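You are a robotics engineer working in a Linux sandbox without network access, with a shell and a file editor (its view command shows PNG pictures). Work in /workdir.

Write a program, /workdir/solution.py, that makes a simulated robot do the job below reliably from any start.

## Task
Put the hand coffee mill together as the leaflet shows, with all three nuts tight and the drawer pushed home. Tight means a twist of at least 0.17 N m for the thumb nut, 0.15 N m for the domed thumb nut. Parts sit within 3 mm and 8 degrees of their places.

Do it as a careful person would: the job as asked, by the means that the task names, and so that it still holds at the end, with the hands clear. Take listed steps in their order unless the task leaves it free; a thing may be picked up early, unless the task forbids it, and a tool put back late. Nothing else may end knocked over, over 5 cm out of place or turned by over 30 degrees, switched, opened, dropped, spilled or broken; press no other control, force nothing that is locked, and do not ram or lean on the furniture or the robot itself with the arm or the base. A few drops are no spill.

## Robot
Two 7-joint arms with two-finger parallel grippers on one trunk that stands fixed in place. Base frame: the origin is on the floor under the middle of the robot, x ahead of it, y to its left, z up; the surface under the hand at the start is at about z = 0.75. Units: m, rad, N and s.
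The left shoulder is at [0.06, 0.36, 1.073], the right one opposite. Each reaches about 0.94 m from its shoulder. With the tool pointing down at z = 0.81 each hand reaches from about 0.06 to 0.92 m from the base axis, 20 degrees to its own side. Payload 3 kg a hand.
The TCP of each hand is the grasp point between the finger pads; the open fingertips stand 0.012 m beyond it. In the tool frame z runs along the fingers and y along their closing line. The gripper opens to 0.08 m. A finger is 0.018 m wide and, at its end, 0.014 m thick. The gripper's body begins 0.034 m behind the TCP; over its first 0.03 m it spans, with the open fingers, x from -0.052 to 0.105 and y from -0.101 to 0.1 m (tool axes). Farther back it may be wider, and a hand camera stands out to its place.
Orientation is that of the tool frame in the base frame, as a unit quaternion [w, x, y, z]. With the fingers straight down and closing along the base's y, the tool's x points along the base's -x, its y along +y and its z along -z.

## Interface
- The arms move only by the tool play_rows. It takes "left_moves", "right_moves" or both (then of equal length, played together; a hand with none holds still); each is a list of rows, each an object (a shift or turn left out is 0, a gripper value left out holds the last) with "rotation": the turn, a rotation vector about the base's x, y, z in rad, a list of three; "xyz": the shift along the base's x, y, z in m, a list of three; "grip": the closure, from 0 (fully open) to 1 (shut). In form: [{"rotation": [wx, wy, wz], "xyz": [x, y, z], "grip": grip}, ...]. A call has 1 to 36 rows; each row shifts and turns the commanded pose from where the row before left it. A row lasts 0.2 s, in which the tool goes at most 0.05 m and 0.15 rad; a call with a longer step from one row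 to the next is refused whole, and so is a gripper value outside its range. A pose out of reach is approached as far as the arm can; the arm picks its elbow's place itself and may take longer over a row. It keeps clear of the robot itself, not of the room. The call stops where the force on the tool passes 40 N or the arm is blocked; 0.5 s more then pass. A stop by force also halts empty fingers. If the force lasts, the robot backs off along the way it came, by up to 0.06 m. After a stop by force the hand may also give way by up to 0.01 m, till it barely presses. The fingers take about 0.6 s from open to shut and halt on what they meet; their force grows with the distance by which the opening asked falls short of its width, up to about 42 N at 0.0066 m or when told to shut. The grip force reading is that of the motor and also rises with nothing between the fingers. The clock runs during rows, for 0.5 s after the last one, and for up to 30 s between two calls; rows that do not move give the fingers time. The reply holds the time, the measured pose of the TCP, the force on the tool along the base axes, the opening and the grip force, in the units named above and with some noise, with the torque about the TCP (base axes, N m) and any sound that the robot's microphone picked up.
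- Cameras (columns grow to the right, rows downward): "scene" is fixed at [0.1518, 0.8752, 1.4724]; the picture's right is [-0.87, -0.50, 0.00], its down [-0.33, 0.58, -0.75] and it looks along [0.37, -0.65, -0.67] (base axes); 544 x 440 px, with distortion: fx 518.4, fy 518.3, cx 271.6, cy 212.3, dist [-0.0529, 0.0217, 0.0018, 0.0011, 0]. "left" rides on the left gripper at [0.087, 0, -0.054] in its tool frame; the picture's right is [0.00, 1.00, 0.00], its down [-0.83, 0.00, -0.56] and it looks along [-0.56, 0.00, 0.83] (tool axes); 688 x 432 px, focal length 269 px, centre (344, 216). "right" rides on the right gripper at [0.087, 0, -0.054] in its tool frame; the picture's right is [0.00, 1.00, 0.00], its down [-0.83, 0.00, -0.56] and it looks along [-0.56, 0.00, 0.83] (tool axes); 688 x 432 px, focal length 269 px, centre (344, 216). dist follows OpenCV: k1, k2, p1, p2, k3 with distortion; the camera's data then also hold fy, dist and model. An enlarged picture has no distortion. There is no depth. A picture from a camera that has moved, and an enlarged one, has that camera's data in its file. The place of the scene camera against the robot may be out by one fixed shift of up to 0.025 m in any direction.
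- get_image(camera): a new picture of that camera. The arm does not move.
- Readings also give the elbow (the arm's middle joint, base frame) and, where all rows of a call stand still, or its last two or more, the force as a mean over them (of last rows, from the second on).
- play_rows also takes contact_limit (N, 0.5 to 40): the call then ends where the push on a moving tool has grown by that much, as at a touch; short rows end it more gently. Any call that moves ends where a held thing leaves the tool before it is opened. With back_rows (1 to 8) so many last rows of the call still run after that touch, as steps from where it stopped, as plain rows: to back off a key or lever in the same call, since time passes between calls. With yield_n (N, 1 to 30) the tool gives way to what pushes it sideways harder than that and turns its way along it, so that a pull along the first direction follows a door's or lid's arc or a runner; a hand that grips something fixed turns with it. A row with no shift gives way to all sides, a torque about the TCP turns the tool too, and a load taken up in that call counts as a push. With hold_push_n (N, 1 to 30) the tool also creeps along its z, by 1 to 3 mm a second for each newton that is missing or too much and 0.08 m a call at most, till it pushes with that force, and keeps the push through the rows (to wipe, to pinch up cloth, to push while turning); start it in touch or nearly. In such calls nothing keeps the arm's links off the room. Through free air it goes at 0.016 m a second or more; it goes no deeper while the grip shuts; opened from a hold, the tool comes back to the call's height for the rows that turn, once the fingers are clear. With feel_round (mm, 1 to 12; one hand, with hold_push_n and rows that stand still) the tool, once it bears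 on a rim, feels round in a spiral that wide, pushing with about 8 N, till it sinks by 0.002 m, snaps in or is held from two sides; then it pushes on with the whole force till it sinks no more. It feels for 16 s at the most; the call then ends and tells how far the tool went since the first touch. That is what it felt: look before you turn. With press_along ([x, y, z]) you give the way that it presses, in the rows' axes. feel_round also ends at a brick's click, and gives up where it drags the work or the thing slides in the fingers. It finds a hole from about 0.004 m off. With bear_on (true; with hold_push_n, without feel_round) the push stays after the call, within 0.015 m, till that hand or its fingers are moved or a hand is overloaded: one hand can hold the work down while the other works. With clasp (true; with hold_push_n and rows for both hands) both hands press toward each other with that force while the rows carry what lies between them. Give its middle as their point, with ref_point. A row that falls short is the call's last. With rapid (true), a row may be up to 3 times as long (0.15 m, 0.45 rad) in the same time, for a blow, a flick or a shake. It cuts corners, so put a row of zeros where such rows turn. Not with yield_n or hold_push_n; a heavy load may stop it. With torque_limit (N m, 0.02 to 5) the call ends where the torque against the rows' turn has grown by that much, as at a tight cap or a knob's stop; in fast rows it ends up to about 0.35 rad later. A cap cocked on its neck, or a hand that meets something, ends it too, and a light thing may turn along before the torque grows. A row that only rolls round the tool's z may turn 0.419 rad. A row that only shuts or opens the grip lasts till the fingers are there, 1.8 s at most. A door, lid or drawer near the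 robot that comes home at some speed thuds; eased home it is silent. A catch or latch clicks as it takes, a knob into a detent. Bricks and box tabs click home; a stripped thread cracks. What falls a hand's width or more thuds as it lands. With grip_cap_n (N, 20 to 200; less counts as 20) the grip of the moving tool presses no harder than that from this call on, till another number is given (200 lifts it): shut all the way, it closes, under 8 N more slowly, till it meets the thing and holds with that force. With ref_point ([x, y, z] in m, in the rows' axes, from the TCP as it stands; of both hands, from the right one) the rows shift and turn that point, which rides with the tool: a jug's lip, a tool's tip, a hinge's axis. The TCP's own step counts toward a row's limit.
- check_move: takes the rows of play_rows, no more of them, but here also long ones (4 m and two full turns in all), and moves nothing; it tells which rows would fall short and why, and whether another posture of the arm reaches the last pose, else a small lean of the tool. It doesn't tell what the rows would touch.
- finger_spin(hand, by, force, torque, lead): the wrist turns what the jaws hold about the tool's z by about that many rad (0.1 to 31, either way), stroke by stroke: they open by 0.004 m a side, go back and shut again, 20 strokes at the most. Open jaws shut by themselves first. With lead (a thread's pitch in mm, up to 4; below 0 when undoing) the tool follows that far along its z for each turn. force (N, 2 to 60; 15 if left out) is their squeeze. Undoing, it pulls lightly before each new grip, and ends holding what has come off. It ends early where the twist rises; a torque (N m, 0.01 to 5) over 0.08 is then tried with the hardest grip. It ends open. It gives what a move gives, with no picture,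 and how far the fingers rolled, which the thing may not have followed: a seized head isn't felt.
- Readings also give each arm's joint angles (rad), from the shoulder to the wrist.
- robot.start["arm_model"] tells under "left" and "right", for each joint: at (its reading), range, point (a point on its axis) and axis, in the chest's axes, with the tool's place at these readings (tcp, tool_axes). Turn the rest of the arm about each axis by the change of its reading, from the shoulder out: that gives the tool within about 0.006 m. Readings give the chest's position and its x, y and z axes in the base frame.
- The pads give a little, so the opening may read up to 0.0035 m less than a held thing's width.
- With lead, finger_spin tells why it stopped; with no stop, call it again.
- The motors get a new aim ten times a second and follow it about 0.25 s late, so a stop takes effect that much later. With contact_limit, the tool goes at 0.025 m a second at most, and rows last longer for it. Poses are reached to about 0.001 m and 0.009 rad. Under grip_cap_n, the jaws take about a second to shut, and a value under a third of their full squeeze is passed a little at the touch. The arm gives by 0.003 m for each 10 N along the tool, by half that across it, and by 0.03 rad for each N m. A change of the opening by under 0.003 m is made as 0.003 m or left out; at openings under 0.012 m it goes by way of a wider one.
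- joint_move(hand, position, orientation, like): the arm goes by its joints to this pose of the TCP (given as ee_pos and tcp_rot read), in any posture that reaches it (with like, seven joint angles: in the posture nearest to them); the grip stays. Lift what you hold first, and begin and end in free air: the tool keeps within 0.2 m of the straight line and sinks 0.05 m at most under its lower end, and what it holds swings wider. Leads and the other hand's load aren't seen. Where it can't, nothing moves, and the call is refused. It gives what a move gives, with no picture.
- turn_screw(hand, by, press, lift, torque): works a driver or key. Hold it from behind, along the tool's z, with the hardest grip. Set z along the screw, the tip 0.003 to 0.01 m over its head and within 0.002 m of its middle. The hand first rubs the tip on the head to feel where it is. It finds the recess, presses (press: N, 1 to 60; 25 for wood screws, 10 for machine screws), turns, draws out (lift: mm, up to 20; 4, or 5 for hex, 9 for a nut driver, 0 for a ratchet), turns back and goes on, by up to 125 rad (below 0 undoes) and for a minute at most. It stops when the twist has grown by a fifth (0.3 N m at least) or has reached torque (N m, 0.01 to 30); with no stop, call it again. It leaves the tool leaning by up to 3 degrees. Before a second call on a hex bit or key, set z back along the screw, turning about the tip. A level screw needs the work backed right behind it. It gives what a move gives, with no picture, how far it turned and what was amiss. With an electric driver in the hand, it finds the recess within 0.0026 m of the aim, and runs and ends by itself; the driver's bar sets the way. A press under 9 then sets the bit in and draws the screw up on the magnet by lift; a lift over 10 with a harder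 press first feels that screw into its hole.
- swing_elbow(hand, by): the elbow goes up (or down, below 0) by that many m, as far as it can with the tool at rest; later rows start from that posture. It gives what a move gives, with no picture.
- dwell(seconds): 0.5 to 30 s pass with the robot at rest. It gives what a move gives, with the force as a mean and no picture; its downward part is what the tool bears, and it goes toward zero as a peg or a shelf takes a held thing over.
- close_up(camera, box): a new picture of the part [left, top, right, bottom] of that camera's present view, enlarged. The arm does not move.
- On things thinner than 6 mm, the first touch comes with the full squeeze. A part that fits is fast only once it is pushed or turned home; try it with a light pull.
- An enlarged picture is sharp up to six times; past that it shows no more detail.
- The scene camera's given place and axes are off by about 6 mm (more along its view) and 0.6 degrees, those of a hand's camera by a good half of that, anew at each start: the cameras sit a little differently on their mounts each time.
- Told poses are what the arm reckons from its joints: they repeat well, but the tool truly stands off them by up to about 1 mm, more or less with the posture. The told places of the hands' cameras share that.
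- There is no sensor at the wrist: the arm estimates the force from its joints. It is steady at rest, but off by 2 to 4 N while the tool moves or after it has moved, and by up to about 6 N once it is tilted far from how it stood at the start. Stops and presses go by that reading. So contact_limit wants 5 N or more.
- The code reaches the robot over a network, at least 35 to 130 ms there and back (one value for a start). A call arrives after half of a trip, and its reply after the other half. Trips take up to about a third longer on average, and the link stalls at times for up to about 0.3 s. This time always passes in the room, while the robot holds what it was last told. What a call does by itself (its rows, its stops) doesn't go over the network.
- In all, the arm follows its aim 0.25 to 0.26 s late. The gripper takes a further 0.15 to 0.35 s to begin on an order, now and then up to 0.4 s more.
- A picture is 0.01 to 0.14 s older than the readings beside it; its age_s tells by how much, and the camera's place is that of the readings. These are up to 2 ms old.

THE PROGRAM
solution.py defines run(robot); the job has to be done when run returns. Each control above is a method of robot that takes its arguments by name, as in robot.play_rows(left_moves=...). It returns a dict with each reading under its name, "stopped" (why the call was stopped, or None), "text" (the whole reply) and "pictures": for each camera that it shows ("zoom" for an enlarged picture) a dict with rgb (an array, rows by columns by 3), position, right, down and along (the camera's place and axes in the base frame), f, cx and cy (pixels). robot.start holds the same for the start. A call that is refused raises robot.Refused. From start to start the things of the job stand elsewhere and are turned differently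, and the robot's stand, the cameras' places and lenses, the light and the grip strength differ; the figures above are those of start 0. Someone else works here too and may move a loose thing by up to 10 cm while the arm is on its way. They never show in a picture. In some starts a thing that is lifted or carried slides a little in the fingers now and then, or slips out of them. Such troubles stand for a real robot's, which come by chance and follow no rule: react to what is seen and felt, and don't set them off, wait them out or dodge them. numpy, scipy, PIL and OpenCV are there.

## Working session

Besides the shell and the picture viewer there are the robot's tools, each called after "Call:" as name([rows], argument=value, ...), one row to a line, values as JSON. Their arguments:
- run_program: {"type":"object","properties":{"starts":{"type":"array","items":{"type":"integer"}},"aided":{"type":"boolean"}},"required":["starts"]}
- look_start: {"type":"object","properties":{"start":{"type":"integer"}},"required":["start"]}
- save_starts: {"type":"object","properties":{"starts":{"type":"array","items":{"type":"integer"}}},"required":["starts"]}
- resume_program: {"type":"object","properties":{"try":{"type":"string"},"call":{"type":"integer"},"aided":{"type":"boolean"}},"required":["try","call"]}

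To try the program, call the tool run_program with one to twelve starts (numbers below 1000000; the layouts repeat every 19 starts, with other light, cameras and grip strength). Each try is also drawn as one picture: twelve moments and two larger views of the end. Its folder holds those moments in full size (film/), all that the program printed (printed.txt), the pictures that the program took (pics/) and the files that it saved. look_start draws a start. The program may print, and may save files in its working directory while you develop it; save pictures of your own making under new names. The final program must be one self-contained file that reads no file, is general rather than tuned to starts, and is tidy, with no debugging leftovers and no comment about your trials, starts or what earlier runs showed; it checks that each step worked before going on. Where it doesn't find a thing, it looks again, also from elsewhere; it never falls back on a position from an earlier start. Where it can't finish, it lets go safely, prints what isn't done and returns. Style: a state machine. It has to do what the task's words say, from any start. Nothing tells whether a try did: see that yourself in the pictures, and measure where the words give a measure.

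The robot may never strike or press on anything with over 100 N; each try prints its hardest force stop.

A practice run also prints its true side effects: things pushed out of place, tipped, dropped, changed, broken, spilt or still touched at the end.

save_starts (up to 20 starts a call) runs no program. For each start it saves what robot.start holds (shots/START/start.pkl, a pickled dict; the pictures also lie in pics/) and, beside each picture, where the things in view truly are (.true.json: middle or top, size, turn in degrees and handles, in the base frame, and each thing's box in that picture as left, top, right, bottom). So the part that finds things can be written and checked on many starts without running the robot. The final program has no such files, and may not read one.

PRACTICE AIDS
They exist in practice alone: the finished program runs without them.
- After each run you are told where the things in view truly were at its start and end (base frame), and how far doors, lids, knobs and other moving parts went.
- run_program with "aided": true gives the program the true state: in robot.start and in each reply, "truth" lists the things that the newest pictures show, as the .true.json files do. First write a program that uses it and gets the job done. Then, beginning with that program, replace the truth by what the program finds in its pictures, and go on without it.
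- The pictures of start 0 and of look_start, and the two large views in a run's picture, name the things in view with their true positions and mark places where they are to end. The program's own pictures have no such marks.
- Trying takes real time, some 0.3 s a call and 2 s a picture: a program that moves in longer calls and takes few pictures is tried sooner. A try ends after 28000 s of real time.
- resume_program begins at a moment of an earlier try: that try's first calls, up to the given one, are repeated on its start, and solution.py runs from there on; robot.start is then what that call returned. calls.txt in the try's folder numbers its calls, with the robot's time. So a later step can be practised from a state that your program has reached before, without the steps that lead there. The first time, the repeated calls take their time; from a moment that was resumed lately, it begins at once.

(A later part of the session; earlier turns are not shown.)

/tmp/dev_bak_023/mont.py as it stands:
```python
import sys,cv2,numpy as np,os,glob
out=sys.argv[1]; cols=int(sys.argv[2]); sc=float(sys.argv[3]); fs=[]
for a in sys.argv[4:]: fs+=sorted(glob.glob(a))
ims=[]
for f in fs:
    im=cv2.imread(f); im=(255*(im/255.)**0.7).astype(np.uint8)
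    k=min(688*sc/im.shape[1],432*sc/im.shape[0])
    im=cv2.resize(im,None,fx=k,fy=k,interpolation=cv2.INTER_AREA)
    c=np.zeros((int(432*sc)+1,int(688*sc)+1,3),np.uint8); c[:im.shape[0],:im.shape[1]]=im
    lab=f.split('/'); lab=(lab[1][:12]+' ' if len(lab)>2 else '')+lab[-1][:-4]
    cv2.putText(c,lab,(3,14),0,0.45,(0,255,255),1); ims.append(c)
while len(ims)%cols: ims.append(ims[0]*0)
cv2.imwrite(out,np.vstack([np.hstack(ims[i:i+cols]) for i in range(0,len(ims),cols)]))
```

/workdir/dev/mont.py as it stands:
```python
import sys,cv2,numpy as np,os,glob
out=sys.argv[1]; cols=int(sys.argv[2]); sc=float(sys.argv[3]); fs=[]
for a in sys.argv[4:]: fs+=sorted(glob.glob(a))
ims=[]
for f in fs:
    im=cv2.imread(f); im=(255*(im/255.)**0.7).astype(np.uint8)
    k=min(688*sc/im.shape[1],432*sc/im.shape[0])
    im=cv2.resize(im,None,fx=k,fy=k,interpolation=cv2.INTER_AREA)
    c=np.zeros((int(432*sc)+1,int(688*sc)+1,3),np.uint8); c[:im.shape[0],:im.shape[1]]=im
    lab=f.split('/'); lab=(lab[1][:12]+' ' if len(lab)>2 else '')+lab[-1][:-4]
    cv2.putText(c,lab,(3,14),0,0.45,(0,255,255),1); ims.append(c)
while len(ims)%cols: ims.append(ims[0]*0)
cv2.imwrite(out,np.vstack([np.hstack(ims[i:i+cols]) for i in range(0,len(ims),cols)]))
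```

```bash
cd /workdir; grep -n "drawer" runs/030_start80/log.txt | head -5; awk '/PLAN drawer/{f=1} f' runs/030_start80/log.txt | cut -c1-220 | head -90
```

```text
8:  70.4 c46    spot drawer 0.48 [507.1 56.5 750.4] y128.8 t0.1 | 0.04 [773.7 498.6 749.6] y1.1 t0.0 | 0.04 [575.3 382.2 753.1] y4.0 t0.0 tint [[0.24, -0.25], [0.18, -0.15]]
303: 906.8 c548   move right drawer at [507.1 56.5 750.4] y128.8 t0.1 h-2.5>1.6 lean -0.50>-0.50 fit cpu 0.2
304: 906.8 c548 GRASP drawer
310: 935.6 c566    fit d153 sight drawer met 0.67 d [-0.4 -2.2 -0.3] [-0.1  0.  -0. ] [506.7 54.4 750.1] y128.8 t0.1
313: 940.3 c571    fit d154 sight drawer met 0.66 d [ 0.1 -0.3 -0. ] [-0.1  0.4  0.1] [506.4 54.4 770.2] y128.8 t0.5
 959.5 c588 PLAN drawer
 959.5 c588 PUSH drawer
 972.6 c591    call swing_elbow 1.2s None  q [0.35, 1.02, 0.31, 1.33, -0.95, 1.51, -0.58]
 972.6 c592    fit d158 sight_case case met 0.42 d [-0.9  0.1  0. ] [-0.  -0.   0.9] [663.5 298.7 750.5] y0.2 t0.0
 972.6 c592    fit d159 sight_case case met 0.41 d [-1.1  0.3  0. ] [-0.  -0.   1.2] [663.3 298.9 750.5] y0.4 t0.0
 972.6 c592   SETBACK the case is not where it was seen
 972.6 c592 RECOVER drawer
 973.6 c593 PLAN drawer
 973.6 c593 FIND drawer
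 996.4 c605    spot case 0.20 [665.0 302.4 750.5] y-0.5 t0.1 | 0.06 [538.0 548.1 749.7] y0.9 t0.1 | 0.05 [611.0 550.6 750.1] y0.6 t0.0 tint [[0.38, -0.31], [0.34, -0.19]]
 996.4 c605    orient [665.0 302.4 750.5] y-0.5 t0.0 tops [0.45, 0.42] fronts [57, -18, -5, -16]
1019.4 c614    calib left [-1.15  1.74  3.62] [ 0.0034 -0.0033 -0.0027] met 0.59 [665.1 301.7 750.0] y-0.5 t0.0
1019.4 c614    orient [665.1 301.7 750.0] y-0.5 t0.0 tops [0.59, 0.51] fronts [19, 2, 0, -11]
1019.4 c614 PLAN drawer
1019.4 c614 PUSH drawer
1024.3 c616    fit d160 sight_case case met 0.00 d [-0.2  1.5  0.1] [-0. -0. -0.] [664.8 303.2 750.1] y-0.5 t0.0
1024.3 c616    fit d161 sight_case case met 0.30 d [-0.2  0.1  0. ] [-0.   0.  -0.8] [664.9 301.8 750.1] y-1.3 t0.0
1024.3 c616   SETBACK the case is not where it was seen
1024.3 c616 RECOVER drawer
1025.3 c617 PLAN drawer
1025.3 c617 FIND drawer
1048.1 c629    spot case 0.16 [665.1 301.9 750.5] y-0.4 t0.1 | 0.09 [610.7 550.1 751.1] y0.3 t0.0 | 0.07 [675.7 551.4 749.7] y0.5 t0.0 tint [[0.42, -0.38], [0.33, -0.21]]
1048.1 c629    orient [665.1 301.9 750.5] y-0.4 t0.0 tops [0.42, 0.4] fronts [23, -25, -1, -10]
1071.3 c638    calib left [-0.57  1.69  3.56] [ 0.0031 -0.0055 -0.0012] met 0.55 [665.2 301.5 750.5] y-0.5 t0.0
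1071.3 c638    orient [665.2 301.5 750.5] y-0.5 t0.0 tops [0.55, 0.48] fronts [14, 3, 5, -10]
1071.3 c638 PLAN drawer
1071.3 c638 PUSH drawer
1077.4 c640    call joint_move 3.5s None  q [0.66, 0.25, -0.05, 1.71, -0.67, 1.71, -0.89]
1080.7 c642    fit d162 sight_case case met 0.00 d [0.3 1.  0.1] [-0.   0.  -0.2] [665.5 302.6 750.5] y-0.8 t0.0
1080.7 c642    fit d163 sight_case case met 0.17 d [0. 0. 0.] [0. 0. 0.] [665.2 301.5 750.5] y-0.5 t0.0
1080.7 c642   SETBACK the case is not where it was seen
1080.7 c642 RECOVER drawer
1081.6 c643 PLAN drawer
1081.6 c643 FIND drawer
1104.2 c655    spot case 0.22 [665.0 302.4 751.0] y-0.5 t0.1 | 0.06 [538.5 548.6 751.2] y1.0 t0.0 | 0.06 [611.4 550.0 750.4] y0.0 t0.1 tint [[0.42, -0.37], [0.34, -0.19]]
1104.2 c655    orient [665.0 302.4 751.0] y-0.5 t0.0 tops [0.46, 0.44] fronts [61, -24, -4, -3]
1126.8 c664    calib left [-1.17  1.68  3.66] [ 0.0037 -0.0035 -0.0018] met 0.58 [665.2 301.7 750.0] y-0.5 t0.0
1126.8 c664    orient [665.2 301.7 750.0] y-0.5 t0.0 tops [0.58, 0.5] fronts [13, 4, 0, -20]
1126.8 c664 PLAN drawer
1126.8 c664 PUSH drawer
1132.7 c666    call swing_elbow 1.1s None  q [0.87, 1.04, -0.44, 1.38, -0.35, 1.27, -0.84]
1132.7 c667    fit d164 sight_case case met 0.33 d [2.  0.3 0.1] [-0.   0.  -3.1] [667.2 302.0 750.0] y-3.6 t0.0
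1132.7 c667    fit d165 sight_case case met 0.42 d [-0.5 -0.6 -0.1] [ 0.  -0.  -0.4] [664.7 301.1 749.8] y-0.9 t0.0
1132.7 c667   SETBACK the case is not where it was seen
1132.7 c667 RECOVER drawer
1133.7 c668 PLAN drawer
1133.7 c668 SURVEY drawer
1143.4 c674    call swing_elbow 1.1s None  q [0.19, 0.36, -0.72, 1.54, 0.0, 1.72, -0.55]
1177.3 c705    spot case 0.18 [665.2 301.8 750.4] y-0.5 t0.1 | 0.06 [611.3 550.1 750.0] y0.2 t0.1 | 0.06 [672.3 551.0 750.1] y0.5 t0.1 tint [[0.42, -0.36], [0.34, -0.2]]
1177.3 c705    orient [665.2 301.8 750.4] y-0.5 t0.0 tops [0.44, 0.41] fronts [31, -17, -4, -11]
1202.6 c712    call joint_move 4.0s None  q [-0.06, 0.01, -0.14, 1.95, 0.31, 1.26, -1.89]
1208.9 c716    calib left [-0.82  2.31  3.67] [ 0.0052 -0.0042 -0.0011] met 0.58 [665.0 301.7 750.0] y-0.5 t0.0
1208.9 c716    orient [665.0 301.7 750.0] y-0.5 t0.0 tops [0.58, 0.51] fronts [21, 4, 1, -15]
1208.9 c716    spot bottle 0.36 [558.7 -241.0 744.9] y3.8 t0.1 | 0.28 [719.5 -246.0 744.9] y-3.9 t0.1 | 0.26 [628.1 -165.6 746.0] y5.6 t0.1 | 0.22 [560.2 -248.2 745.2] y4.5 t0.0 | 0.16 [627.3 -162.2 745.4] y9.4 t0.0 tint
1208.9 c716 PLAN drawer
1208.9 c716 PUSH drawer
1220.6 c718    fit d166 sight_case case met 0.00 d [0.5 1.  0.1] [-0.   0.  -0.2] [665.5 302.6 750.1] y-0.7 t0.0
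1220.6 c718    fit d167 sight_case case met 0.19 d [0. 0. 0.] [0. 0. 0.] [665.0 301.7 750.0] y-0.5 t0.0
1220.6 c718   SETBACK the case is not where it was seen
1220.6 c718 RECOVER drawer
1221.6 c719 PLAN drawer
1221.6 c719 FIND drawer
1244.7 c731    spot case 0.19 [665.1 302.1 750.6] y-0.6 t0.1 | 0.18 [665.1 301.9 750.3] y89.4 t0.1 | 0.08 [538.5 548.7 751.0] y1.0 t0.0 tint [[0.44, -0.33], [0.35, -0.15]]
1244.7 c731    orient [665.1 302.1 750.6] y-0.6 t0.0 tops [0.44, 0.42] fronts [54, -14, -6, -11]
1267.8 c740    calib left [-0.62  2.38  3.35] [ 0.0049 -0.0056 -0.0015] met 0.58 [665.1 301.8 750.7] y-0.6 t0.0
1267.8 c740    orient [665.1 301.8 750.7] y-0.6 t0.0 tops [0.58, 0.51] fronts [39, 4, -3, -21]
1267.8 c740 PLAN drawer
1267.8 c740 PUSH drawer
1273.9 c742    call joint_move 3.5s None  q [0.64, 0.25, -0.03, 1.71, -0.67, 1.71, -0.89]
1277.1 c744    fit d168 sight_case case met 0.97 d [-0.2 -0.6  0.2] [-0.  -0.  -0.2] [664.9 301.2 751.0] y-0.8 t0.0
1277.1 c745    fit d169 sight drawer met 0.76 d [-0.2 -0.8 -0.9] [ 0.5 -0.  -0.1] rel [-0.2 -117.8 11.9] y0.5 t0.5
1280.8 c746    feel short 0.9 F [1.9, -3.3, -2.8] side [-0.9 -0.9  0. ]
1282.1 c748    fit d170 sight_case case met 0.00 d [0. 0. 0.] [0. 0. 0.] [664.9 301.2 751.0] y-0.8 t0.0
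1282.1 c748    fit d171 sight_case case met 0.00 d [0. 0. 0.] [0. 0. 0.] [664.9 301.2 751.0] y-0.8 t0.0
1282.1 c748   SETBACK the case is not where it was seen
1282.1 c748 RECOVER drawer
1283.1 c749 PLAN drawer
1283.1 c749 LEAVE drawer
1289.6 c751    call swing_elbow 1.1s None  q [-0.21, -0.7, -0.29, 2.48, -0.19, 1.35, -0.4]
1289.6 c751 END cpu 134
```

```bash
cd /workdir/runs/030_start80; python3 ../../dev/mont.py /tmp/m.png 3 0.7 d158_case0.jpg d160_case0.jpg d162_case0.jpg d164_case0.jpg d168_case0.jpg d169_drawer0.jpg; cat ../../dev/f_plan.py | sed -n '/def pusher/,/def workable/p'; sed -n '/^def locate/,$p' ../../dev/b_fit.py; sed -n '/^def support/,/^def /p' ../../dev/b_fit.py
```

```text
    def pusher(self, cloud):
        """An arm, and the pose in which its shut fingers touch the knob of the drawer when that is home."""
        knob = self.case.frame @ self.drawer.entry @ seat(0, self.drawer.rest_of_way - 26.8, 19.5)
        back = self.way(self.drawer) * (self.drawer.rest_of_way + 12) * MM
        for arm, lean in product((self.left, self.right), (-0.45, 0.85)):
            tool = stance((0, 0, 0), -math.copysign(math.pi / 2, lean), lean)
            tool = knob @ shifted(tool, -carry(tool, (math.copysign(9.3, lean) * MM, 0, 12 * MM)))
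            if self.ease(arm, [tool, shifted(tool, back), shifted(tool, back + Z * HOVER)], 0, cloud):
                return arm, tool
        return None

    # ---- the case's place

    def can_land(self, part):
        """Whether some hold on the upright part would bring it onto the mill when its turn comes."""
        cloud, upright, scores = self.built(part), pose(Z * TABLE), {}
        return any(self.landing(Hold(arm, part, grip, width), cloud, scores)[0] for arm in self.arms
                   for _, grip, width in grasps(part, upright, True) if straddles(part, upright, upright @ grip, width))

    def workable(self, frame, *leaving):
def locate(shapes, views, guess, leeway, reach):
    """The pose near a guess that some shapes share, and the share of their edges that the views show there.

    The leeway lists how far the guess may be out along and about the base's axes.
    """
    step, met = adjust(lambda step: laid(shapes, views, nudged(guess, step)), np.zeros(6), leeway, reach)
    return nudged(guess, step), met
def support(placed):
    met = matches(placed)
    return met.sum() / max(len(met), 20)


def laid(shapes, views, frame):
```

View /tmp/m.png

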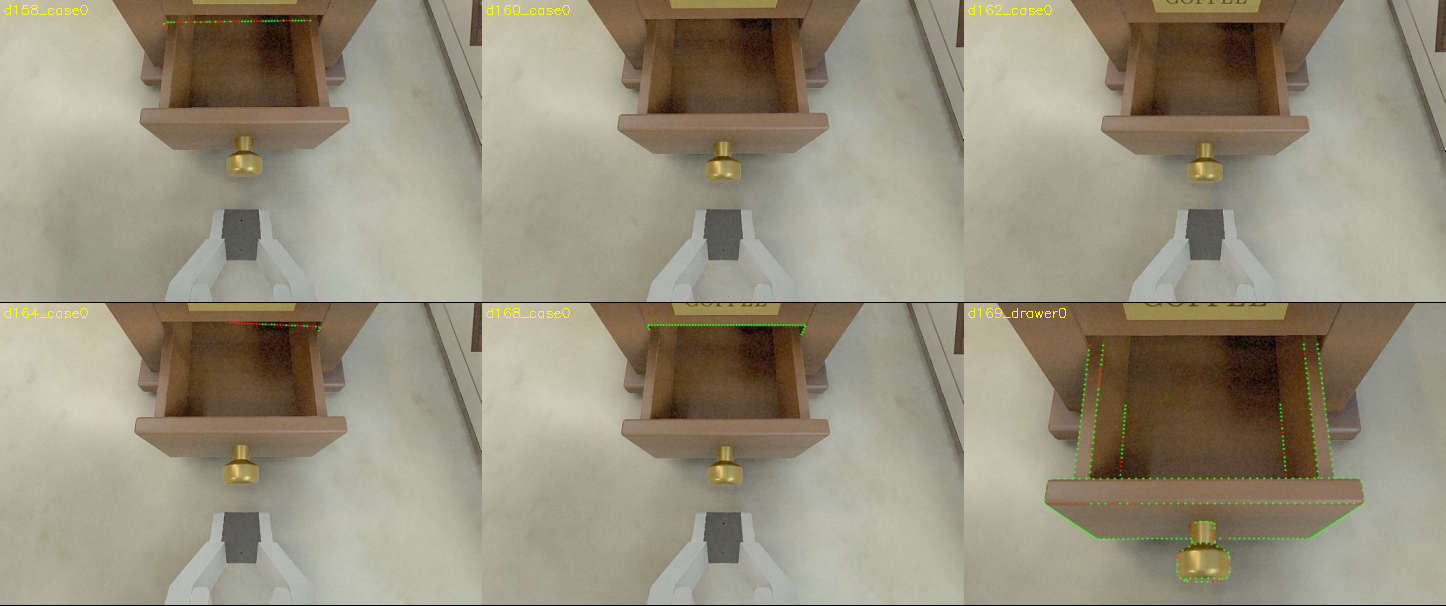

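```bash
cd /workdir; cat dev/f_plan.py
```

```text
# --------------------------------------------------------------------------- planning

LEANS = (0, 0.3, -0.3, 0.55, -0.5, 0.8)
HOVER = 45 * MM             # how far over a grasp the hand stops to look
RISE = 20 * MM              # how far it rises with a part that it has taken, or from one that it has let go
SKIM = 1.2 * MM             # how near the fingertips go to what a part lies on
LEAST_ROOM, AMPLE_ROOM = 3 * MM, 15 * MM
TO_TAKE, TO_LET_GO = 13 * MM, 9 * MM        # how much wider than a part the fingers open
SCREW_OPENING = 33 * MM
DRAWER_LANE = np.array([[(-48, -234, 5), (48, -64, 60)]]) * MM
FAIR_SWEEP, LEAST_SWEEP = 0.85, 0.3         # of one stroke on a nut, rad
# How the case may wander on the table while the nuts are tightened.
DRIFTS = [np.r_[6 * MM * shift, 0.07 * side * Z] for shift, side in ((X, 1), (-Y, 1), (Y, -1), (-X, -1))]
STAND_OFF = 0.1             # from how far the second hand comes in to stop the crank

# A hand's hold on a part: the tool's pose in the part's axes, and the width between the fingers.
Hold = namedtuple("Hold", "arm part grip width")
# A part's way from a hold to a goal, which is its entry on the mill or else a place on the table.
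Move = namedtuple("Move", "hold goal fitting")


def lowest(shape, frame):
    return (shape.cloud @ frame[2, :3]).min() + frame[2, 3]


def grasps(part, frame, fitting):
    """The grips on a part that lies at a frame, as (cost, grip, width), the cheapest first."""
    found, floor = [], lowest(part.shape, frame) + SKIM
    for number, pinch in enumerate(part.pinches):
        if fitting and not pinch.fits:
            continue
        if pinch.closings is not None:
            closings = [frame[:3, :3] @ closing for closing in pinch.closings]
        elif abs(frame[2, 2]) > 0.95:
            closings = [frame[:3, :3] @ level(2 * math.pi * k / ROUND) for k in range(ROUND)]
        else:
            closings = [side * unit(np.cross(frame[:3, 2], Z)) for side in (-1, 1)]
        x, y, z = carry(frame, np.array(pinch.centre) * MM)
        for closing, lean, deeper in product(closings, LEANS, (0, 4)):
            tip = z - (pinch.depth + deeper) * MM
            if abs(closing[2]) < 0.3 and not (deeper and (tip < floor - 2 * MM or frame[2, 2] > 0.95)):
                tool = stance((x, y, max(tip, floor) + tip_drop(lean)), math.atan2(-closing[0], closing[1]), lean)
                found.append(((12 * abs(lean) + 0.5 * number) * MM, inverse(frame) @ tool, pinch.width * MM))
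    return sorted(found, key=lambda entry: entry[0])


def straddles(part, frame, tool, width):
    """Whether the open hand can come down over a part and close on nothing but the place meant."""
    cloud = carry(inverse(tool) @ frame, part.shape.cloud)
    return (gap_to_boxes(cloud, finger_boxes(width + 1.5 * MM), MM) > 0
            and gap_to_boxes(cloud, HULL, 4 * MM) > 2.5 * MM
            and all(gap_to_boxes(cloud - tool[2, :3] * rise, finger_boxes(min(width + TO_TAKE, SPAN)), MM) > 0.3 * MM
                    for rise in (0, 10 * MM, 25 * MM)))


def toppled(shape, rotation, axis):
    """How a shape that is let go in this orientation comes to lie, rolling about a level axis; None if in doubt."""
    angles = np.radians(np.arange(-120, 121, 2))
    ups = np.array([rotation.T @ turn(-axis * angle) @ Z for angle in angles])
    heights = -((shape.cloud - shape.cloud.mean(0)) @ ups.T).min(0)
    ends = []
    for i in (len(angles) // 2 - 2, len(angles) // 2 + 2):
        while 0 < i < len(angles) - 1 and min(heights[i - 1], heights[i + 1]) < heights[i]:
            i += 1 if heights[i + 1] < heights[i - 1] else -1
        ends.append(angles[i])
    return turn(axis * ends[0]) @ rotation if abs(ends[0] - ends[1]) < 0.05 and abs(ends[0]) < 0.7 else None


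def covered(points, cloud, margin):
    """Which points lie beside a cloud, seen from above, and not much higher than it."""
    near = cKDTree(cloud[:, :2]).query(points[:, :2], distance_upper_bound=margin)[0] < margin
    return near & (points[:, 2] < cloud[:, 2].max() + 0.06)


def longest_run(flags):
    """The start and the length of the longest run of true flags round a circle."""
    best = (0, 0)
    for start in range(len(flags)):
        length = next((k for k in range(len(flags)) if not flags[(start + k) % len(flags)]), len(flags))
        best = max(best, (length, start))
    return best[::-1]


class Bench:
    """What is known of the table top, and the ways that the arms can take over it."""

    def __init__(self, left, right):
        self.left, self.right = self.arms = left, right
        self.parts = mill_parts()
        self.case, self.spindle, self.ring, self.hopper, *self.nuts, self.collar, self.crank, self.dome, self.drawer = \
            self.parts
        self.bottles = []
        self.fixed = np.zeros((0, 3))       # everything on the table that is no part of the mill
        self.cruise = 0                     # the least height of a way, raised when a hand has met something unseen
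        self.caution = 1                    # scales the margins, lowered when they leave no way

    def other(self, arm):
        return self.right if arm is self.left else self.left

    def bulk(self, part, frame):
        """A cloud over a part. Under the mounted crank it reaches down, as no hand can get past it to go there."""
        cloud = carry(frame, part.shape.cloud)
        drops = (0.04, 0.08) if part is self.crank and frame[2, 3] > TABLE + 0.14 else ()
        return np.vstack([cloud, *(cloud[::3] - Z * drop for drop in drops)])

    def cloud(self, *without):
        there = (part for part in self.parts if part.frame is not None and part not in without)
        return np.vstack([self.fixed, *(self.bulk(part, part.frame) for part in there)])

    def seen(self):
        return [part for part in self.parts + self.bottles if part.known]

    def loose(self):
        return [part for part in self.parts if part.known and not part.mounted and part is not self.case]

    def raise_skyline(self, points):
        """Takes those points of a relief for fixed things that lie on no known part."""
        for part in self.seen():
            points = points[~covered(points, part.cloud, 20 * MM)]
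        bottles = (carry(bottle.frame, bottle.shape.cloud * (1.2, 1.2, 1.03)) for bottle in self.bottles)
        self.fixed = np.vstack([skyline(points), *bottles])

    def note(self, part, frame):
        """Takes note of where a part lies; what was taken for a fixed thing there is that part."""
        if part is self.case:
            self.place_case(frame)
        part.frame, part.known = frame, True
        self.fixed = self.fixed[~covered(self.fixed, part.cloud, 12 * MM)]

    def place_case(self, frame):
        for part in self.parts:
            if part.mounted:
                part.frame = frame @ inverse(self.case.frame) @ part.frame
        self.case.frame = frame

    def entries(self, part):
        """The poses, all alike, in which a part can enter the mill."""
        first, count = self.case.frame @ part.entry, part.symmetry
        if part is self.crank:
            first, count = pose(first[:3, 3], yaw=yaw_of(self.spindle.frame)), 4
        return [first @ pose(yaw=2 * math.pi * k / count) for k in range(count)]

    def nearest_entry(self, part):
        return min(self.entries(part), key=lambda entry: np.linalg.norm(turn_between(part.frame, entry)))

    def way(self, part):
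        return self.case.frame[:3, :3] @ part.way

    def on_way(self, part, frame):
        """The upright pose on a part's way into the mill that is nearest to a frame."""
        place, way = inverse(self.case.frame) @ frame, np.array(part.way)
        position = part.entry[:3, 3] + way * ((place - part.entry)[:3, 3] @ way)
        return self.case.frame @ pose(position, yaw=yaw_of(place))

    def admit(self, part):
        """Counts a part as mounted if it was seen at its entry or on its way home from there, and tells whether so."""
        place = inverse(self.case.frame) @ part.frame
        off, way = place[:3, 3] - part.entry[:3, 3], np.array(part.way)
        beside, short = (9 * MM, 50 * MM) if part is self.drawer else (3 * MM, part.slack + 1 * MM)
        part.mounted = bool(part.known and np.linalg.norm(np.cross(off, way)) < beside and tilt_of(place) < 0.2
                            and -(part.rest_of_way + 3) * MM < off @ way < short)
        if part.mounted:
            part.done = not part.rest_of_way
            part.frame = shifted(self.on_way(part, part.frame), -self.way(part) * (off @ way if part.done else 0))
        return part.mounted

    # ---- taking and placing

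    def ease(self, arm, tools, opening, cloud):
        """A score for the room and the reach of an arm along these tool poses; None if it lacks either."""
        gap = room(tools[0], opening, cloud)
        if gap < self.caution * LEAST_ROOM or np.linalg.norm((tools[0] - self.other(arm).parking)[:2, 3]) < 0.27:
            return None
        slack = 0.6
        for tool in tools:
            joints = arm.solve(tool)
            if joints is None or arm.forearm_room(joints, cloud) < self.caution * AMPLE_ROOM:
                return None
            slack = min(slack, arm.slack(joints))
        lane = (tool for a, b in zip(tools, tools[1:]) for tool in between(a, b, stride=0.016))
        if any(room(tool, opening, cloud) < self.caution * LEAST_ROOM for tool in lane):
            return None
        return min(gap, AMPLE_ROOM) + 10 * MM * slack

    def taking(self, hold, frame, cloud):
        tool = frame @ hold.grip
        tried = any(apart(tool, other) < 5 * MM and np.allclose(tool, other, atol=0.2) for other in hold.part.spoilt)
        if tried or not straddles(hold.part, frame, tool, hold.width):
            return None
        return self.ease(hold.arm, [tool, shifted(tool, Z * HOVER)], min(hold.width + TO_TAKE, SPAN), cloud)

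    def landing(self, hold, cloud, scores):
        """The best entry for a held part, with its score; scores keeps what was worked out before."""
        back, best = self.way(hold.part) * hold.part.gates[0] * MM, (None, None)
        for entry in self.entries(hold.part):
            tool = entry @ hold.grip
            key = (hold.arm.side, *np.round(tool[:3] * [30, 30, 30, 1000]).astype(int).flat)
            if key not in scores:
                tools = [shifted(tool, way) for way in (0 * Z, Z * RISE, back, back + Z * 0.03)]
                scores[key] = self.ease(hold.arm, tools, hold.width + TO_LET_GO, cloud)
            if scores[key] is not None and (best[0] is None or scores[key] > best[0]):
                best = scores[key], entry
        return best

    def direct(self, arm, part, frame, scores, any_will_do=False):
        """The best move that takes a part from a frame straight onto the mill, if there is one."""
        cloud, best = self.cloud(part), (-math.inf, None)
        for cost, grip, width in grasps(part, frame, True):
            if 2 * (AMPLE_ROOM + 6 * MM) - cost <= best[0] or (any_will_do and best[1]):
                break
            hold = Hold(arm, part, grip, width)
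            there, entry = self.landing(hold, cloud, scores)
            here = None if there is None else self.taking(hold, frame, cloud)
            if here is not None:
                swing = abs(wrap(heading_of(entry @ grip) - heading_of(frame @ grip)))
                best = max(best, (here + there - cost - 0.3 * MM * swing, Move(hold, entry, True)), key=lambda e: e[0])
        return best[1]

    def free_spots(self, near, cloud):
        """A few places on the table, well apart, with much room about them and not far from a point."""
        grid = np.array(list(product(np.arange(0.38, 0.72, 0.02), np.arange(-0.1, 0.66, 0.02))))
        gaps = cKDTree(cloud[:, :2]).query(grid)[0]
        spots = []
        for i in np.argsort(0.12 * np.linalg.norm(grid - near[:2], axis=1) - np.minimum(gaps, 0.16)):
            if len(spots) < 4 and all(np.linalg.norm(grid[i] - spot) > 0.09 for spot in spots):
                spots.append(grid[i])
        return spots

    @staticmethod
    def lay_down(hold):
        """The lean at which a held part is best put on the table, and how it then comes to lie at heading 0."""
        shape, up, best = hold.part.shape, hold.grip[2, :3], (math.inf, None, None)
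        for lean in (math.atan2(up[0], -up[2]), *np.arange(-0.45, 0.96, 0.07)):
            tool = stance((0, 0, 0), 0, lean)
            frame = tool @ inverse(hold.grip)
            floor = lowest(shape, frame)
            clear = carry(tool, HULL_CORNERS)[:, 2].min() - floor > 4 * MM and -tip_drop(lean) - floor > -1.5 * MM
            lying = toppled(shape, frame[:3, :3], Y) if clear and abs(lean) < 1.1 else None
            if lying is not None:
                tilt = math.acos(np.clip(abs(lying[2, 2]) if hold.part.reversible else lying[2, 2], -1, 1))
                cost = tilt + 0.4 * np.linalg.norm(turn_between(frame, lying))
                best = min(best, (cost, lean, lying), key=lambda entry: entry[0])
        return best

    def set_downs(self, hold, spots, cloud, heading):
        """Places on the table for a held part, as (its pose when let go, its pose at rest)."""
        _, lean, lying = self.lay_down(hold)
        shape = hold.part.shape
        for spot, swing in product(spots if lean is not None else (), sorted(np.arange(-6, 6) * math.pi / 6, key=abs)):
            poses = []
            for frame in (stance((0, 0, 0), 0, lean) @ inverse(hold.grip), pose(rotation=lying)):
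                frame = pose(yaw=heading + swing) @ frame
                poses.append(shifted(frame, [*spot - hold.part.middle(frame)[:2], TABLE - lowest(shape, frame)]))
            tool = poses[0] @ hold.grip
            if (gap_to_boxes(carry(inverse(poses[0]), cloud), shape.bounds[None]) > AMPLE_ROOM
                    and self.ease(hold.arm, [tool, shifted(tool, Z * HOVER)], hold.width + TO_LET_GO, cloud)):
                yield poses

    def staged(self, arm, part, frame, scores):
        """A move that puts a part on the table more upright, or else where it can be taken straight to the mill."""
        cloud, options = self.cloud(part), []
        for cost, grip, width in grasps(part, frame, False):
            hold = Hold(arm, part, grip, width)
            ease = self.taking(hold, frame, cloud)
            if ease is not None:
                options.append((cost - ease + 0.05 * self.lay_down(hold)[0], hold))
        spots = self.free_spots(part.middle(frame), cloud)
        for _, hold in sorted(options, key=lambda entry: entry[0])[:6]:
            for goal, lying in islice(self.set_downs(hold, spots, cloud, heading_of(frame @ hold.grip)), 16):
                if (tilt_of(lying) < tilt_of(frame) - 0.5
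                        or any(self.direct(other, part, lying, scores, True) for other in self.arms)):
                    return Move(hold, goal, False)
        return None

    def aside(self, part, *spared):
        """A move that takes a loose part to a free place, away from the spared clouds too."""
        cloud = self.cloud(part)
        spots = self.free_spots(part.middle(), np.vstack([self.cloud(), *spared]))
        for arm, (_, grip, width) in product(self.arms, grasps(part, part.frame, False)):
            hold = Hold(arm, part, grip, width)
            if self.taking(hold, part.frame, cloud):
                for goal, _ in self.set_downs(hold, spots, np.vstack([cloud, *spared]), heading_of(part.frame @ grip)):
                    return Move(hold, goal, False)
        return None

    def built(self, part):
        """A cloud over the fixed things and over the mill as it will stand when a part's turn comes."""
        frame, earlier = self.case.frame, self.parts[1:self.parts.index(part)]
        near = self.fixed[np.linalg.norm(self.fixed - frame[:3, 3], axis=1) < 0.7]
        places = [(one, frame @ one.entry) for one in earlier]
        if part is self.dome:
            places += [(self.crank, frame @ self.crank.entry @ pose(yaw=k * math.pi / 4)) for k in range(1, 8)]
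        return np.vstack([near, self.case.cloud, *(self.bulk(*place) for place in places)])

    def barred(self, part, stage):
        """Whether the mill, built up to a stage, keeps both hands from a part where it lies."""
        def free(cloud):
            return any(self.taking(Hold(arm, part, grip, width), part.frame, cloud) for arm in self.arms
                       for _, grip, width in grasps(part, part.frame, False))

        return apart(part.frame, self.case.frame) < 0.3 and not free(self.built(stage)) and free(self.fixed)

    def moves(self, part):
        """Moves that bring a part nearer to its place, the better kinds first; None for a kind that has none."""
        loose, scores = [other for other in self.loose() if other is not part], {}
        if part in (self.spindle, self.hopper):
            yield from (self.aside(other) for other in loose if self.barred(other, other))
        for kind, arm in product((self.direct, self.staged), self.arms):
            yield kind(arm, part, part.frame, scores)
        for other in sorted(loose, key=lambda other: np.linalg.norm(other.middle() - part.middle())):
            if min(np.linalg.norm(other.middle() - one.middle()) for one in (part, self.case)) < 0.2:
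                yield self.aside(other)

    # ---- screwing and pushing

    @staticmethod
    def screw_tool(part, position, heading):
        pinch = part.pinches[0]
        return stance(position + Z * ((pinch.centre[2] - pinch.depth) * MM + tip_drop(0)), heading)

    def window(self, part, cloud, need=6 * MM):
        """The heading at which a stroke on a nut begins, and how far it can go from there."""
        home = carry(self.case.frame @ part.entry, -Z * part.rest_of_way * MM)
        step, flags, need = 2 * math.pi / 42, [], self.caution * need
        for k in range(42):
            tool = self.screw_tool(part, home, -k * step)
            joints = self.left.solve(tool) if room(tool, SCREW_OPENING, cloud) > need else None
            flags.append(joints is not None and self.left.forearm_room(joints, cloud) > 0.7 * need)
        start, length = longest_run(flags)
        sweep = min((length - 1) * step, 1.8)
        return -(start + (length - 1) / 2) * step + sweep / 2, sweep

    def brakes(self, cloud, least=FAIR_SWEEP):
        """Poses in which the right hand's shut fingers stand in the way of the crank's knob, each with its side
        of the mill and the domed nut's window beside that hand."""
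        centre = carry(self.case.frame, Z * 0.168)
        towards = self.right.bearing(centre) + math.pi
        for aside, lean in product((0, 0.3, -0.3, 0.6, -0.6, 0.9, -0.9, 1.2), (-1.0, -1.2, -0.8)):
            side = towards + aside
            tool = stance(centre + 0.085 * level(side) + Z * tip_drop(lean), side + math.pi, lean)
            if self.ease(self.right, [tool, tool @ pose(-Z * STAND_OFF)], 0, cloud):
                other = self.right.cloud(tool, self.right.solve(tool), 0)
                other = other[other[:, 2] > centre[2] + 0.02]
                start, sweep = self.window(self.dome, np.vstack([cloud, other]), 22 * MM)
                if sweep > least:
                    yield tool, side, start, sweep

    def pusher(self, cloud):
        """An arm, and the pose in which its shut fingers touch the knob of the drawer when that is home."""
        knob = self.case.frame @ self.drawer.entry @ seat(0, self.drawer.rest_of_way - 26.8, 19.5)
        back = self.way(self.drawer) * (self.drawer.rest_of_way + 12) * MM
        for arm, lean in product((self.left, self.right), (-0.45, 0.85)):
            tool = stance((0, 0, 0), -math.copysign(math.pi / 2, lean), lean)
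            tool = knob @ shifted(tool, -carry(tool, (math.copysign(9.3, lean) * MM, 0, 12 * MM)))
            if self.ease(arm, [tool, shifted(tool, back), shifted(tool, back + Z * HOVER)], 0, cloud):
                return arm, tool
        return None

    # ---- the case's place

    def can_land(self, part):
        """Whether some hold on the upright part would bring it onto the mill when its turn comes."""
        cloud, upright, scores = self.built(part), pose(Z * TABLE), {}
        return any(self.landing(Hold(arm, part, grip, width), cloud, scores)[0] for arm in self.arms
                   for _, grip, width in grasps(part, upright, True) if straddles(part, upright, upright @ grip, width))

    def workable(self, frame, *leaving):
        """Whether every later step has room and is within reach with the case at this frame, once some parts are
        leaving its way."""
        if gap_to_boxes(carry(inverse(frame), self.fixed), DRAWER_LANE) < 4 * MM:
            return False
        before, self.case.frame = self.case.frame, frame
        answer = (all(self.window(nut, self.built(nut))[1] > FAIR_SWEEP for nut in self.nuts)
                  and self.pusher(self.built(self.drawer)) and any(self.brakes(self.built(self.crank)))
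                  and all(self.can_land(part) for part in (self.drawer, self.ring, self.hopper))
                  and not any(self.barred(part, self.spindle) for part in self.loose() if part not in leaving))
        self.case.frame = before
        return bool(answer)

    def roomy(self, frame, margin, *leaving):
        """Whether the case's place stays workable however the case may wander, with this margin."""
        return all(self.workable(nudged(frame, margin * drift), *leaving) for drift in (np.zeros(6), *DRIFTS))

    def shunts(self):
        """Places to which the bare case can go without passing over a fixed thing, each with the loose parts that
        lie in its way; the least troublesome first."""
        start, loose = self.case.frame, self.loose()
        outline = self.case.shape.cloud[self.case.shape.cloud[:, 2] == 0]
        outline = outline[np.abs(outline).max(1) > 0.07][::2]
        clouds = [self.fixed, *(part.cloud for part in loose)]
        owners = np.repeat(np.arange(len(clouds) + 1), [*map(len, clouds), 1])
        tree, found = cKDTree(np.vstack(clouds)[:, :2]), []
        for x, y, swing in product(*start[:2, 3, None] + np.arange(-0.3, 0.31, 0.03), np.radians(range(-180, 180, 15))):
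            if x > 0.38 and 0 < y < 0.5:
                goal = pose((x, y, TABLE), yaw=yaw_of(start) + swing)
                cost = apart(start, goal) + 0.06 * abs(swing)
                swept = np.vstack([carry(frame, outline) for frame in between(start, goal, swing, 0.015)])[:, :2]
                met = {*owners[tree.query(swept, distance_upper_bound=8 * MM)[1]],
                       *owners[tree.query(swept[-len(outline):], distance_upper_bound=22 * MM)[1]]}
                if 0 not in met:
                    in_way = [part for i, part in enumerate(loose) if i + 1 in met]
                    found.append((cost + 0.15 * len(in_way), goal, in_way))
        return [entry[1:] for entry in sorted(found, key=lambda entry: entry[0])]

    def relocation(self):
        """The next move that serves to bring the bare case to a workable place."""
        case, cloud = self.case, self.cloud(self.case)
        holds = [Hold(self.left, case, grip, width) for _, grip, width in grasps(case, case.frame, False)]
        holds = list(islice((hold for hold in holds if self.taking(hold, case.frame, cloud)), 8))
        for goal, in_way in self.shunts():
            if not self.roomy(goal, 1.3, *in_way):
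                continue
            for hold in holds:
                tool = goal @ hold.grip
                if self.ease(self.left, [tool, shifted(tool, Z * HOVER)], hold.width + TO_LET_GO, cloud):
                    lane = (carry(frame, case.shape.cloud) for frame in between(case.frame, goal))
                    move = self.aside(in_way[0], *lane) if in_way else Move(hold, goal, False)
                    if move:
                        return move
                    break
        return None

    # ---- ways through the air

    def viewpoints(self, arm, target, radius, heading, leans):
        """Tool poses near a heading whose camera has the ball of this radius round a target in plain sight."""
        cloud = self.cloud()
        around = cloud[np.linalg.norm(cloud - target, axis=1) > radius + 0.02]
        for aside, lean in product(sorted(np.arange(-8, 8) * math.pi / 8, key=abs), leans):
            for distance in 1.2 * radius + np.array([0.15, 0.21, 0.28]):
                tool = stance((0, 0, 0), heading + aside, lean)
                tool = shifted(tool, target - carry(tool @ CAMERA, Z * distance))
                if (gap_to_rod(around, target, (tool @ CAMERA)[:3, 3], 4 * MM) > 0
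                        and room(tool, SPAN, cloud, 1) > 22 * MM and self.ease(arm, [tool], SPAN, cloud)):
                    yield tool
                    break

    def path(self, arm, goal, swing, opening, cloud, hold):
        """Poses that lead a hand over everything to a goal; a load is kept low."""
        def clear(tool):
            if room(tool, opening, cloud, 1) < (AMPLE_ROOM if hold else 22 * MM):
                return False
            if hold is None:
                return tool[2, 3] > TABLE + 0.035
            frame, shape = tool @ inverse(hold.grip), hold.part.shape
            return (lowest(shape, frame) > TABLE + 12 * MM
                    and gap_to_boxes(carry(inverse(frame), cloud), shape.bounds[None]) > 12 * MM)

        start = arm.tool
        poses = [start, *between(start, goal, swing, 0.03)]
        heights = [max(min(start[2, 3], goal[2, 3]) if hold else tool[2, 3], self.cruise) for tool in poses]
        for i, tool in enumerate(poses):
            while heights[i] < TABLE + 0.5 and not clear(shifted(tool, Z * (heights[i] - tool[2, 3]))):
                heights[i] += 0.008
        heights = np.array([max(heights[max(i - 1, 0):i + 2]) for i in range(len(poses))])
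        heights[[0, -1]] = np.maximum(heights[[0, -1]], (start[2, 3], goal[2, 3]))
        heights = np.minimum(np.maximum.accumulate(heights), np.maximum.accumulate(heights[::-1])[::-1])
        raised = [arm.within_reach(shifted(tool, Z * (z - tool[2, 3])), start, goal) for tool, z in zip(poses, heights)]
        way = [start]
        for tool in (*raised, goal):
            if not np.allclose(tool, way[-1], atol=1e-5):
                way += between(way[-1], tool, stride=0.045 if len(way) > 1 else 0.02)
        return way[1:]

    def round_hopper(self, arm, goal):
        """A tool pose beside the mill, if the straight way to a goal leads over the hopper's open bowl."""
        centre, (start, end) = self.case.frame[:3, 3] * (1, 1, 0), (tool[:3, 3] * (1, 1, 0) for tool in (arm.tool, goal))
        if gap_to_rod(centre[None], start, end, 0.06) > 0:
            return []
        out = unit(end - centre)
        side = unit(np.cross(Z, out) * (np.cross(Z, out) @ (start - centre)))
        beside = pose(centre + 0.12 * side + 0.03 * out + Z * (goal[2, 3] + HOVER), goal[:3, :3])
        return [beside] if self.ease(arm, [beside], SCREW_OPENING, self.cloud(*self.nuts)) else []

    def route(self, arm, goal, opening, cloud, hold):
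        """A path that the arm can follow in a good posture, turning either way round; None if there is none."""
        short = wrap(heading_of(goal) - heading_of(arm.tool))
        for swing in (short, short - math.copysign(2 * math.pi, short)):
            if arm.track(between(arm.tool, goal, swing)):
                way = self.path(arm, goal, swing, opening, cloud, hold)
                track = arm.track(way)
                if (track and arm.droop(track[-1]) < 0.7 and abs(track[-1][2]) < 1.1
                        and all(arm.forearm_room(joints, cloud) > 0 for joints in track[::2])):
                    return way
        return None
```

```bash
cd /workdir; cat dev/c_parts.py
```

```text
# --------------------------------------------------------------------------- the mill's parts

LID = 87                    # height of the case's top, mm
SQUARE = 100.7              # height of the middle of the square on the spindle, mm
PITCH = 1 * MM              # of all three threads
STUD = 58.1                 # the studs stand this far out along both axes, mm


def cap(radius, foot, top, steps=6):
    """The corners of a rounded top."""
    angles = np.linspace(0, math.pi / 2, steps)[:-1]
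    return [(radius * math.cos(a), foot + (top - foot) * math.sin(a)) for a in angles] + [(0, top)]


def case_shape():
    """The drawer's opening faces -y."""
    shape = Shape(2.0).box((-73.9, 73.9), (-73.9, 73.9), (75.4, LID)).circle(24.4, (0, 0, LID))
    shape.box((-73.5, 73.5), (-73.5, 73.5), (0, 12), edges=False)
    shape.box((-64, 64), (-64, 64), (12, 75.4), edges=False)
    for side in (-1, 1):
        shape.line(*[(side * x, y, LID) for x, y in ((24.5, 6.3), (33.6, 6.3), (33.6, -6.3), (24.5, -6.3))])
        shape.lathe([(2.9, LID), (2.9, 103.5), (2, 105.2), (0, 105.2)], (side * STUD, side * STUD, 0), soft=(1,))
    shape.cloud = shape.cloud[np.linalg.norm(shape.cloud[:, :2], axis=1) > 24.4 * MM]
    return shape


def opening_shape():
    """The rim of the drawer's opening in the case."""
    shape = Shape(1.5).line((-41.2, -64.2, 13), (-41.2, -64.2, 51.5), (41.2, -64.2, 51.5), (41.2, -64.2, 13))
    return shape.box((-64, 64), (-64, 64), (12, 75.4), edges=False)


THREADED_TIP = [(2.85, 105.2), (2.85, 115.7), (1.9, 117.3), (0, 117.3)]


def spindle_shape():
    shape = Shape(0.7).lathe([(0, 0), (4, 0), (4, 13.2), (16.6, 13.2), (7.7, 37.2), (4.92, 37.2), (4.92, 96.2),
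                              (0, 96.2)])
    shape.box((-3.25, 3.25), (-3.25, 3.25), (96.2, 105.2), edges=False)
    return shape.lathe(THREADED_TIP, soft=(1,))


def square_shape():
    """The spindle's upper end, about the middle of its square."""
    shape = Shape(0.3).box((-3.25, 3.25), (-3.25, 3.25), (-4.5, 4.5))
    shape.lathe([(4.92, -12), (4.92, -4.5), (0, -4.5)])
    return shape.lathe(THREADED_TIP, (0, 0, -SQUARE), soft=(1,))


def ears_shape():
    """The two lugs of the ring burr."""
    return Shape(1.0).box((22.8, 32.5), (-5, 5), (16, 20)).box((-22.8, -32.5), (-5, 5), (16, 20))


def ring_shape():
    return ears_shape().lathe([(15, 0), (22.5, 0), (23.5, 1), (23.5, 30), (22.5, 31), (18.45, 31), (12.9, 18), (15, 0)],
                              soft=(6,))


def hopper_shape():
    shape = Shape(1.2).lathe([(24.4, 0), (34.1, 0), (34.1, 3.9), (27.6, 3.9), (27.6, 9.2), (41.3, 39.9), (38.05, 39.9),
                              (24.4, 8.4), (24.4, 0)], soft=(4, 7))
    shape.lathe([(5.4, 27), (11, 27), (11, 52.9), (10, 53.9), (5.4, 53.9), (5.4, 27)])
    for side in (-1, 1):
        shape.box((side * 32, side * 93), (-11, 11), (0, 3.5)).circle(4, (side * 82.2, 0, 3.5))
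    return shape


def nut_shape():
    return Shape(0.6).lathe([(3.3, 0), (6.7, 0), (6.7, 8), (12.53, 8), (12.53, 17), (11.5, 18), (3.3, 18), (3.3, 0)])


def collar_shape():
    return Shape(0.7).lathe([(6.1, 0), (15, 0), (16, 1), (16, 7), (15, 8), (6.1, 8), (5.55, 4), (6.1, 0)], soft=(6,))


def crank_shape():
    """The hub lies at the origin, the knob along +x."""
    shape = Shape(0.8).lathe([(0, 0), (10.45, 0), (10.45, 9.4), (9.85, 10), (0, 10)])
    shape.line(*[(3.7 * x, 3.7 * y, 10) for x, y in ((1, 1), (-1, 1), (-1, -1), (1, -1), (1, 1))])
    shape.box((8.5, 91.9), (-5.6, 5.6), (4, 7.8))
    knob = [(0, 0), (5, 0), (5, 4), (6, 7.8), (6, 16.5), (9.8, 17.5), (12.85, 20.5)] + cap(12.85, 31.6, 38)
    return shape.lathe(knob, (85, 0, 0), soft=range(4, 12))


def dome_shape():
    return Shape(0.6).lathe([(0, 0), (12.53, 0), (12.53, 13.2)] + cap(12.2, 13.2, 19.5, 7), soft=range(4, 9))


def drawer_shape():
    """The origin lies at the foot of the front's inner face, and the knob points along -y."""
    shape = Shape(2.0).box((-44.7, 44.7), (-7.6, 0), (0, 42)).box((-40, 40), (111.4, 116.2), (0, 36))
    shape.box((-35.2, 35.2), (0, 111.4), (0, 5))
    for side in (-1, 1):
        shape.box((side * 40, side * 35.2), (0, 111.4), (0, 36))
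    knob = [(3.9, 0), (3.9, 7.5), (8.7, 10.4), (8.7, 17.7), (6.7, 19.2), (0, 19.2)]
    return shape.lathe(knob, (0, -7.6, 21), turn(X * math.pi / 2), soft=(2, 3))


def bottle_shape():
    """A square syrup bottle, which is no part of the mill."""
    return Shape(2.0).box((-24, 24), (-24, 24), (5, 105)).lathe([(14, 105), (14, 133), (10, 133)])


ROUND = 24                  # the symmetry of a part that looks alike all round
ACROSS, ALONG = (Y, -Y), (X, -X)

# Where the fingers may close on a part: the middle between them and the closing lines (None for any line across
# its z), in its axes; the width; how far the fingertips go past the middle; whether the part can be fitted so.
Pinch = namedtuple("Pinch", "centre closings width depth fits", defaults=(True,))


def seat(x, y, z, yaw=0.0):
    return pose(np.array([x, y, z]) * MM, yaw=yaw)


@dataclass(eq=False)
class Part:
    """A part of the mill: what it looks like, how it is held and fitted, and what is known of it."""

    name: str
    shape: Shape
    symmetry: int                   # how many turns about its z look alike
    tint: tuple                     # see View.tint
    pinches: list
    entry: np.ndarray = None        # where the hand lets go of it, in the case's axes
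    gates: tuple = ()               # how far before the entry the hand stops to take aim, mm
    way: tuple = (0, 0, 1)          # from the entry back along the way that it comes
    rest_of_way: float = 0          # how far it is then screwed or pushed on, mm
    reversible: bool = False
    frame: np.ndarray = None        # its pose when last seen
    known: bool = False
    mounted: bool = False
    done: bool = False
    spoilt: tuple = ()              # tool poses at which taking it has failed
    in_vain: tuple = ()             # places where it has been looked for since it was lost

    @cached_property
    def rests(self):
        ups = [up for up in stable_ups(self.shape, self.symmetry) if not (self.reversible and up[2] < -0.9)]
        return [Rest(self.shape, up, self.symmetry) for up in ups]

    @property
    def slack(self):
        """How far short of its entry it may come to rest, as a nut does on the start of its thread."""
        return (2 + 0.3 * self.rest_of_way) * MM

    @property
    def cloud(self):
        return carry(self.frame, self.shape.cloud)

    def corners(self, margin=6 * MM):
        return carry(self.frame, list(product(*(self.shape.bounds + [[-margin], [margin]]).T)))

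    def middle(self, frame=None):
        return carry(self.frame if frame is None else frame, self.shape.bounds.mean(0))


def mill_parts():
    """The parts in the order of the leaflet."""
    plate = [Pinch(48.3 * side * axis + 82 * Z, (axis, -axis), 51.3, 5) for axis in (Y, X) for side in (-1, 1)]
    walls = [Pinch((37.6 * side, y, 29), ALONG, 4.8, 7, y < 20) for y in (18, 56, 96) for side in (-1, 1)]
    nuts = [Part(f"{which} thumb nut", nut_shape(), ROUND, (0.15, -0.56), [Pinch((0, 0, 13), None, 25, 6.5)],
                 seat(side * STUD, side * STUD, 98), (11,), rest_of_way=7)
            for which, side in (("first", 1), ("second", -1))]
    return [
        Part("case", case_shape(), 2, (0.35, -0.2), plate),
        Part("spindle", spindle_shape(), ROUND, (0.08, -0.06), [Pinch((0, 0, 82), None, 9.8, 6)],
             seat(0, 0, 54), (56, 17)),
        Part("ring burr", ring_shape(), 2, (0.04, 0.0),
             [Pinch((0, 0, 26), None, 47, 3.6), Pinch((0, 0, 14), None, 47, 5, False)], seat(0, 0, 67), (111, 24)),
        Part("hopper", hopper_shape(), 2, (0.44, -1.1),
             [Pinch((0, 0, 48.5), None, 22, 6), Pinch((0, 0, 51), None, 22, 4, False),
              Pinch((0, 0, 2), ACROSS, 68.2, 4, False)], seat(0, 0, LID, math.pi / 4), (91, 60, 21)),
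        *nuts,
        Part("collar", collar_shape(), ROUND, (0.77, -0.13), [Pinch((0, 0, 4), None, 32, 2.8)],
             seat(0, 0, 141), (34,), reversible=True),
        Part("crank", crank_shape(), 1, (0.07, 0.06),
             [Pinch((0, 0, 5), (Y,), 20.9, 3.8), Pinch((45, 0, 5.9), ACROSS, 11.2, 4.7, False),
              Pinch((85, 0, 27), None, 25.7, 6, False), Pinch((45, 0, 5.9), (Z, -Z), 3.8, 4, False)],
             seat(0, 0, 150), (33,)),
        Part("domed nut", dome_shape(), ROUND, (0.03, 0.03), [Pinch((0, 0, 6.6), None, 25, 5.2)],
             seat(0, 0, 165), (11,), rest_of_way=5),
        Part("drawer", drawer_shape(), 1, (0.33, -0.27), [*walls, Pinch((0, 113.8, 29), ACROSS, 4.8, 7, False)],
             seat(0, -118, 12.8), (86,), (0, -1, 0), 53.8),
    ]
```

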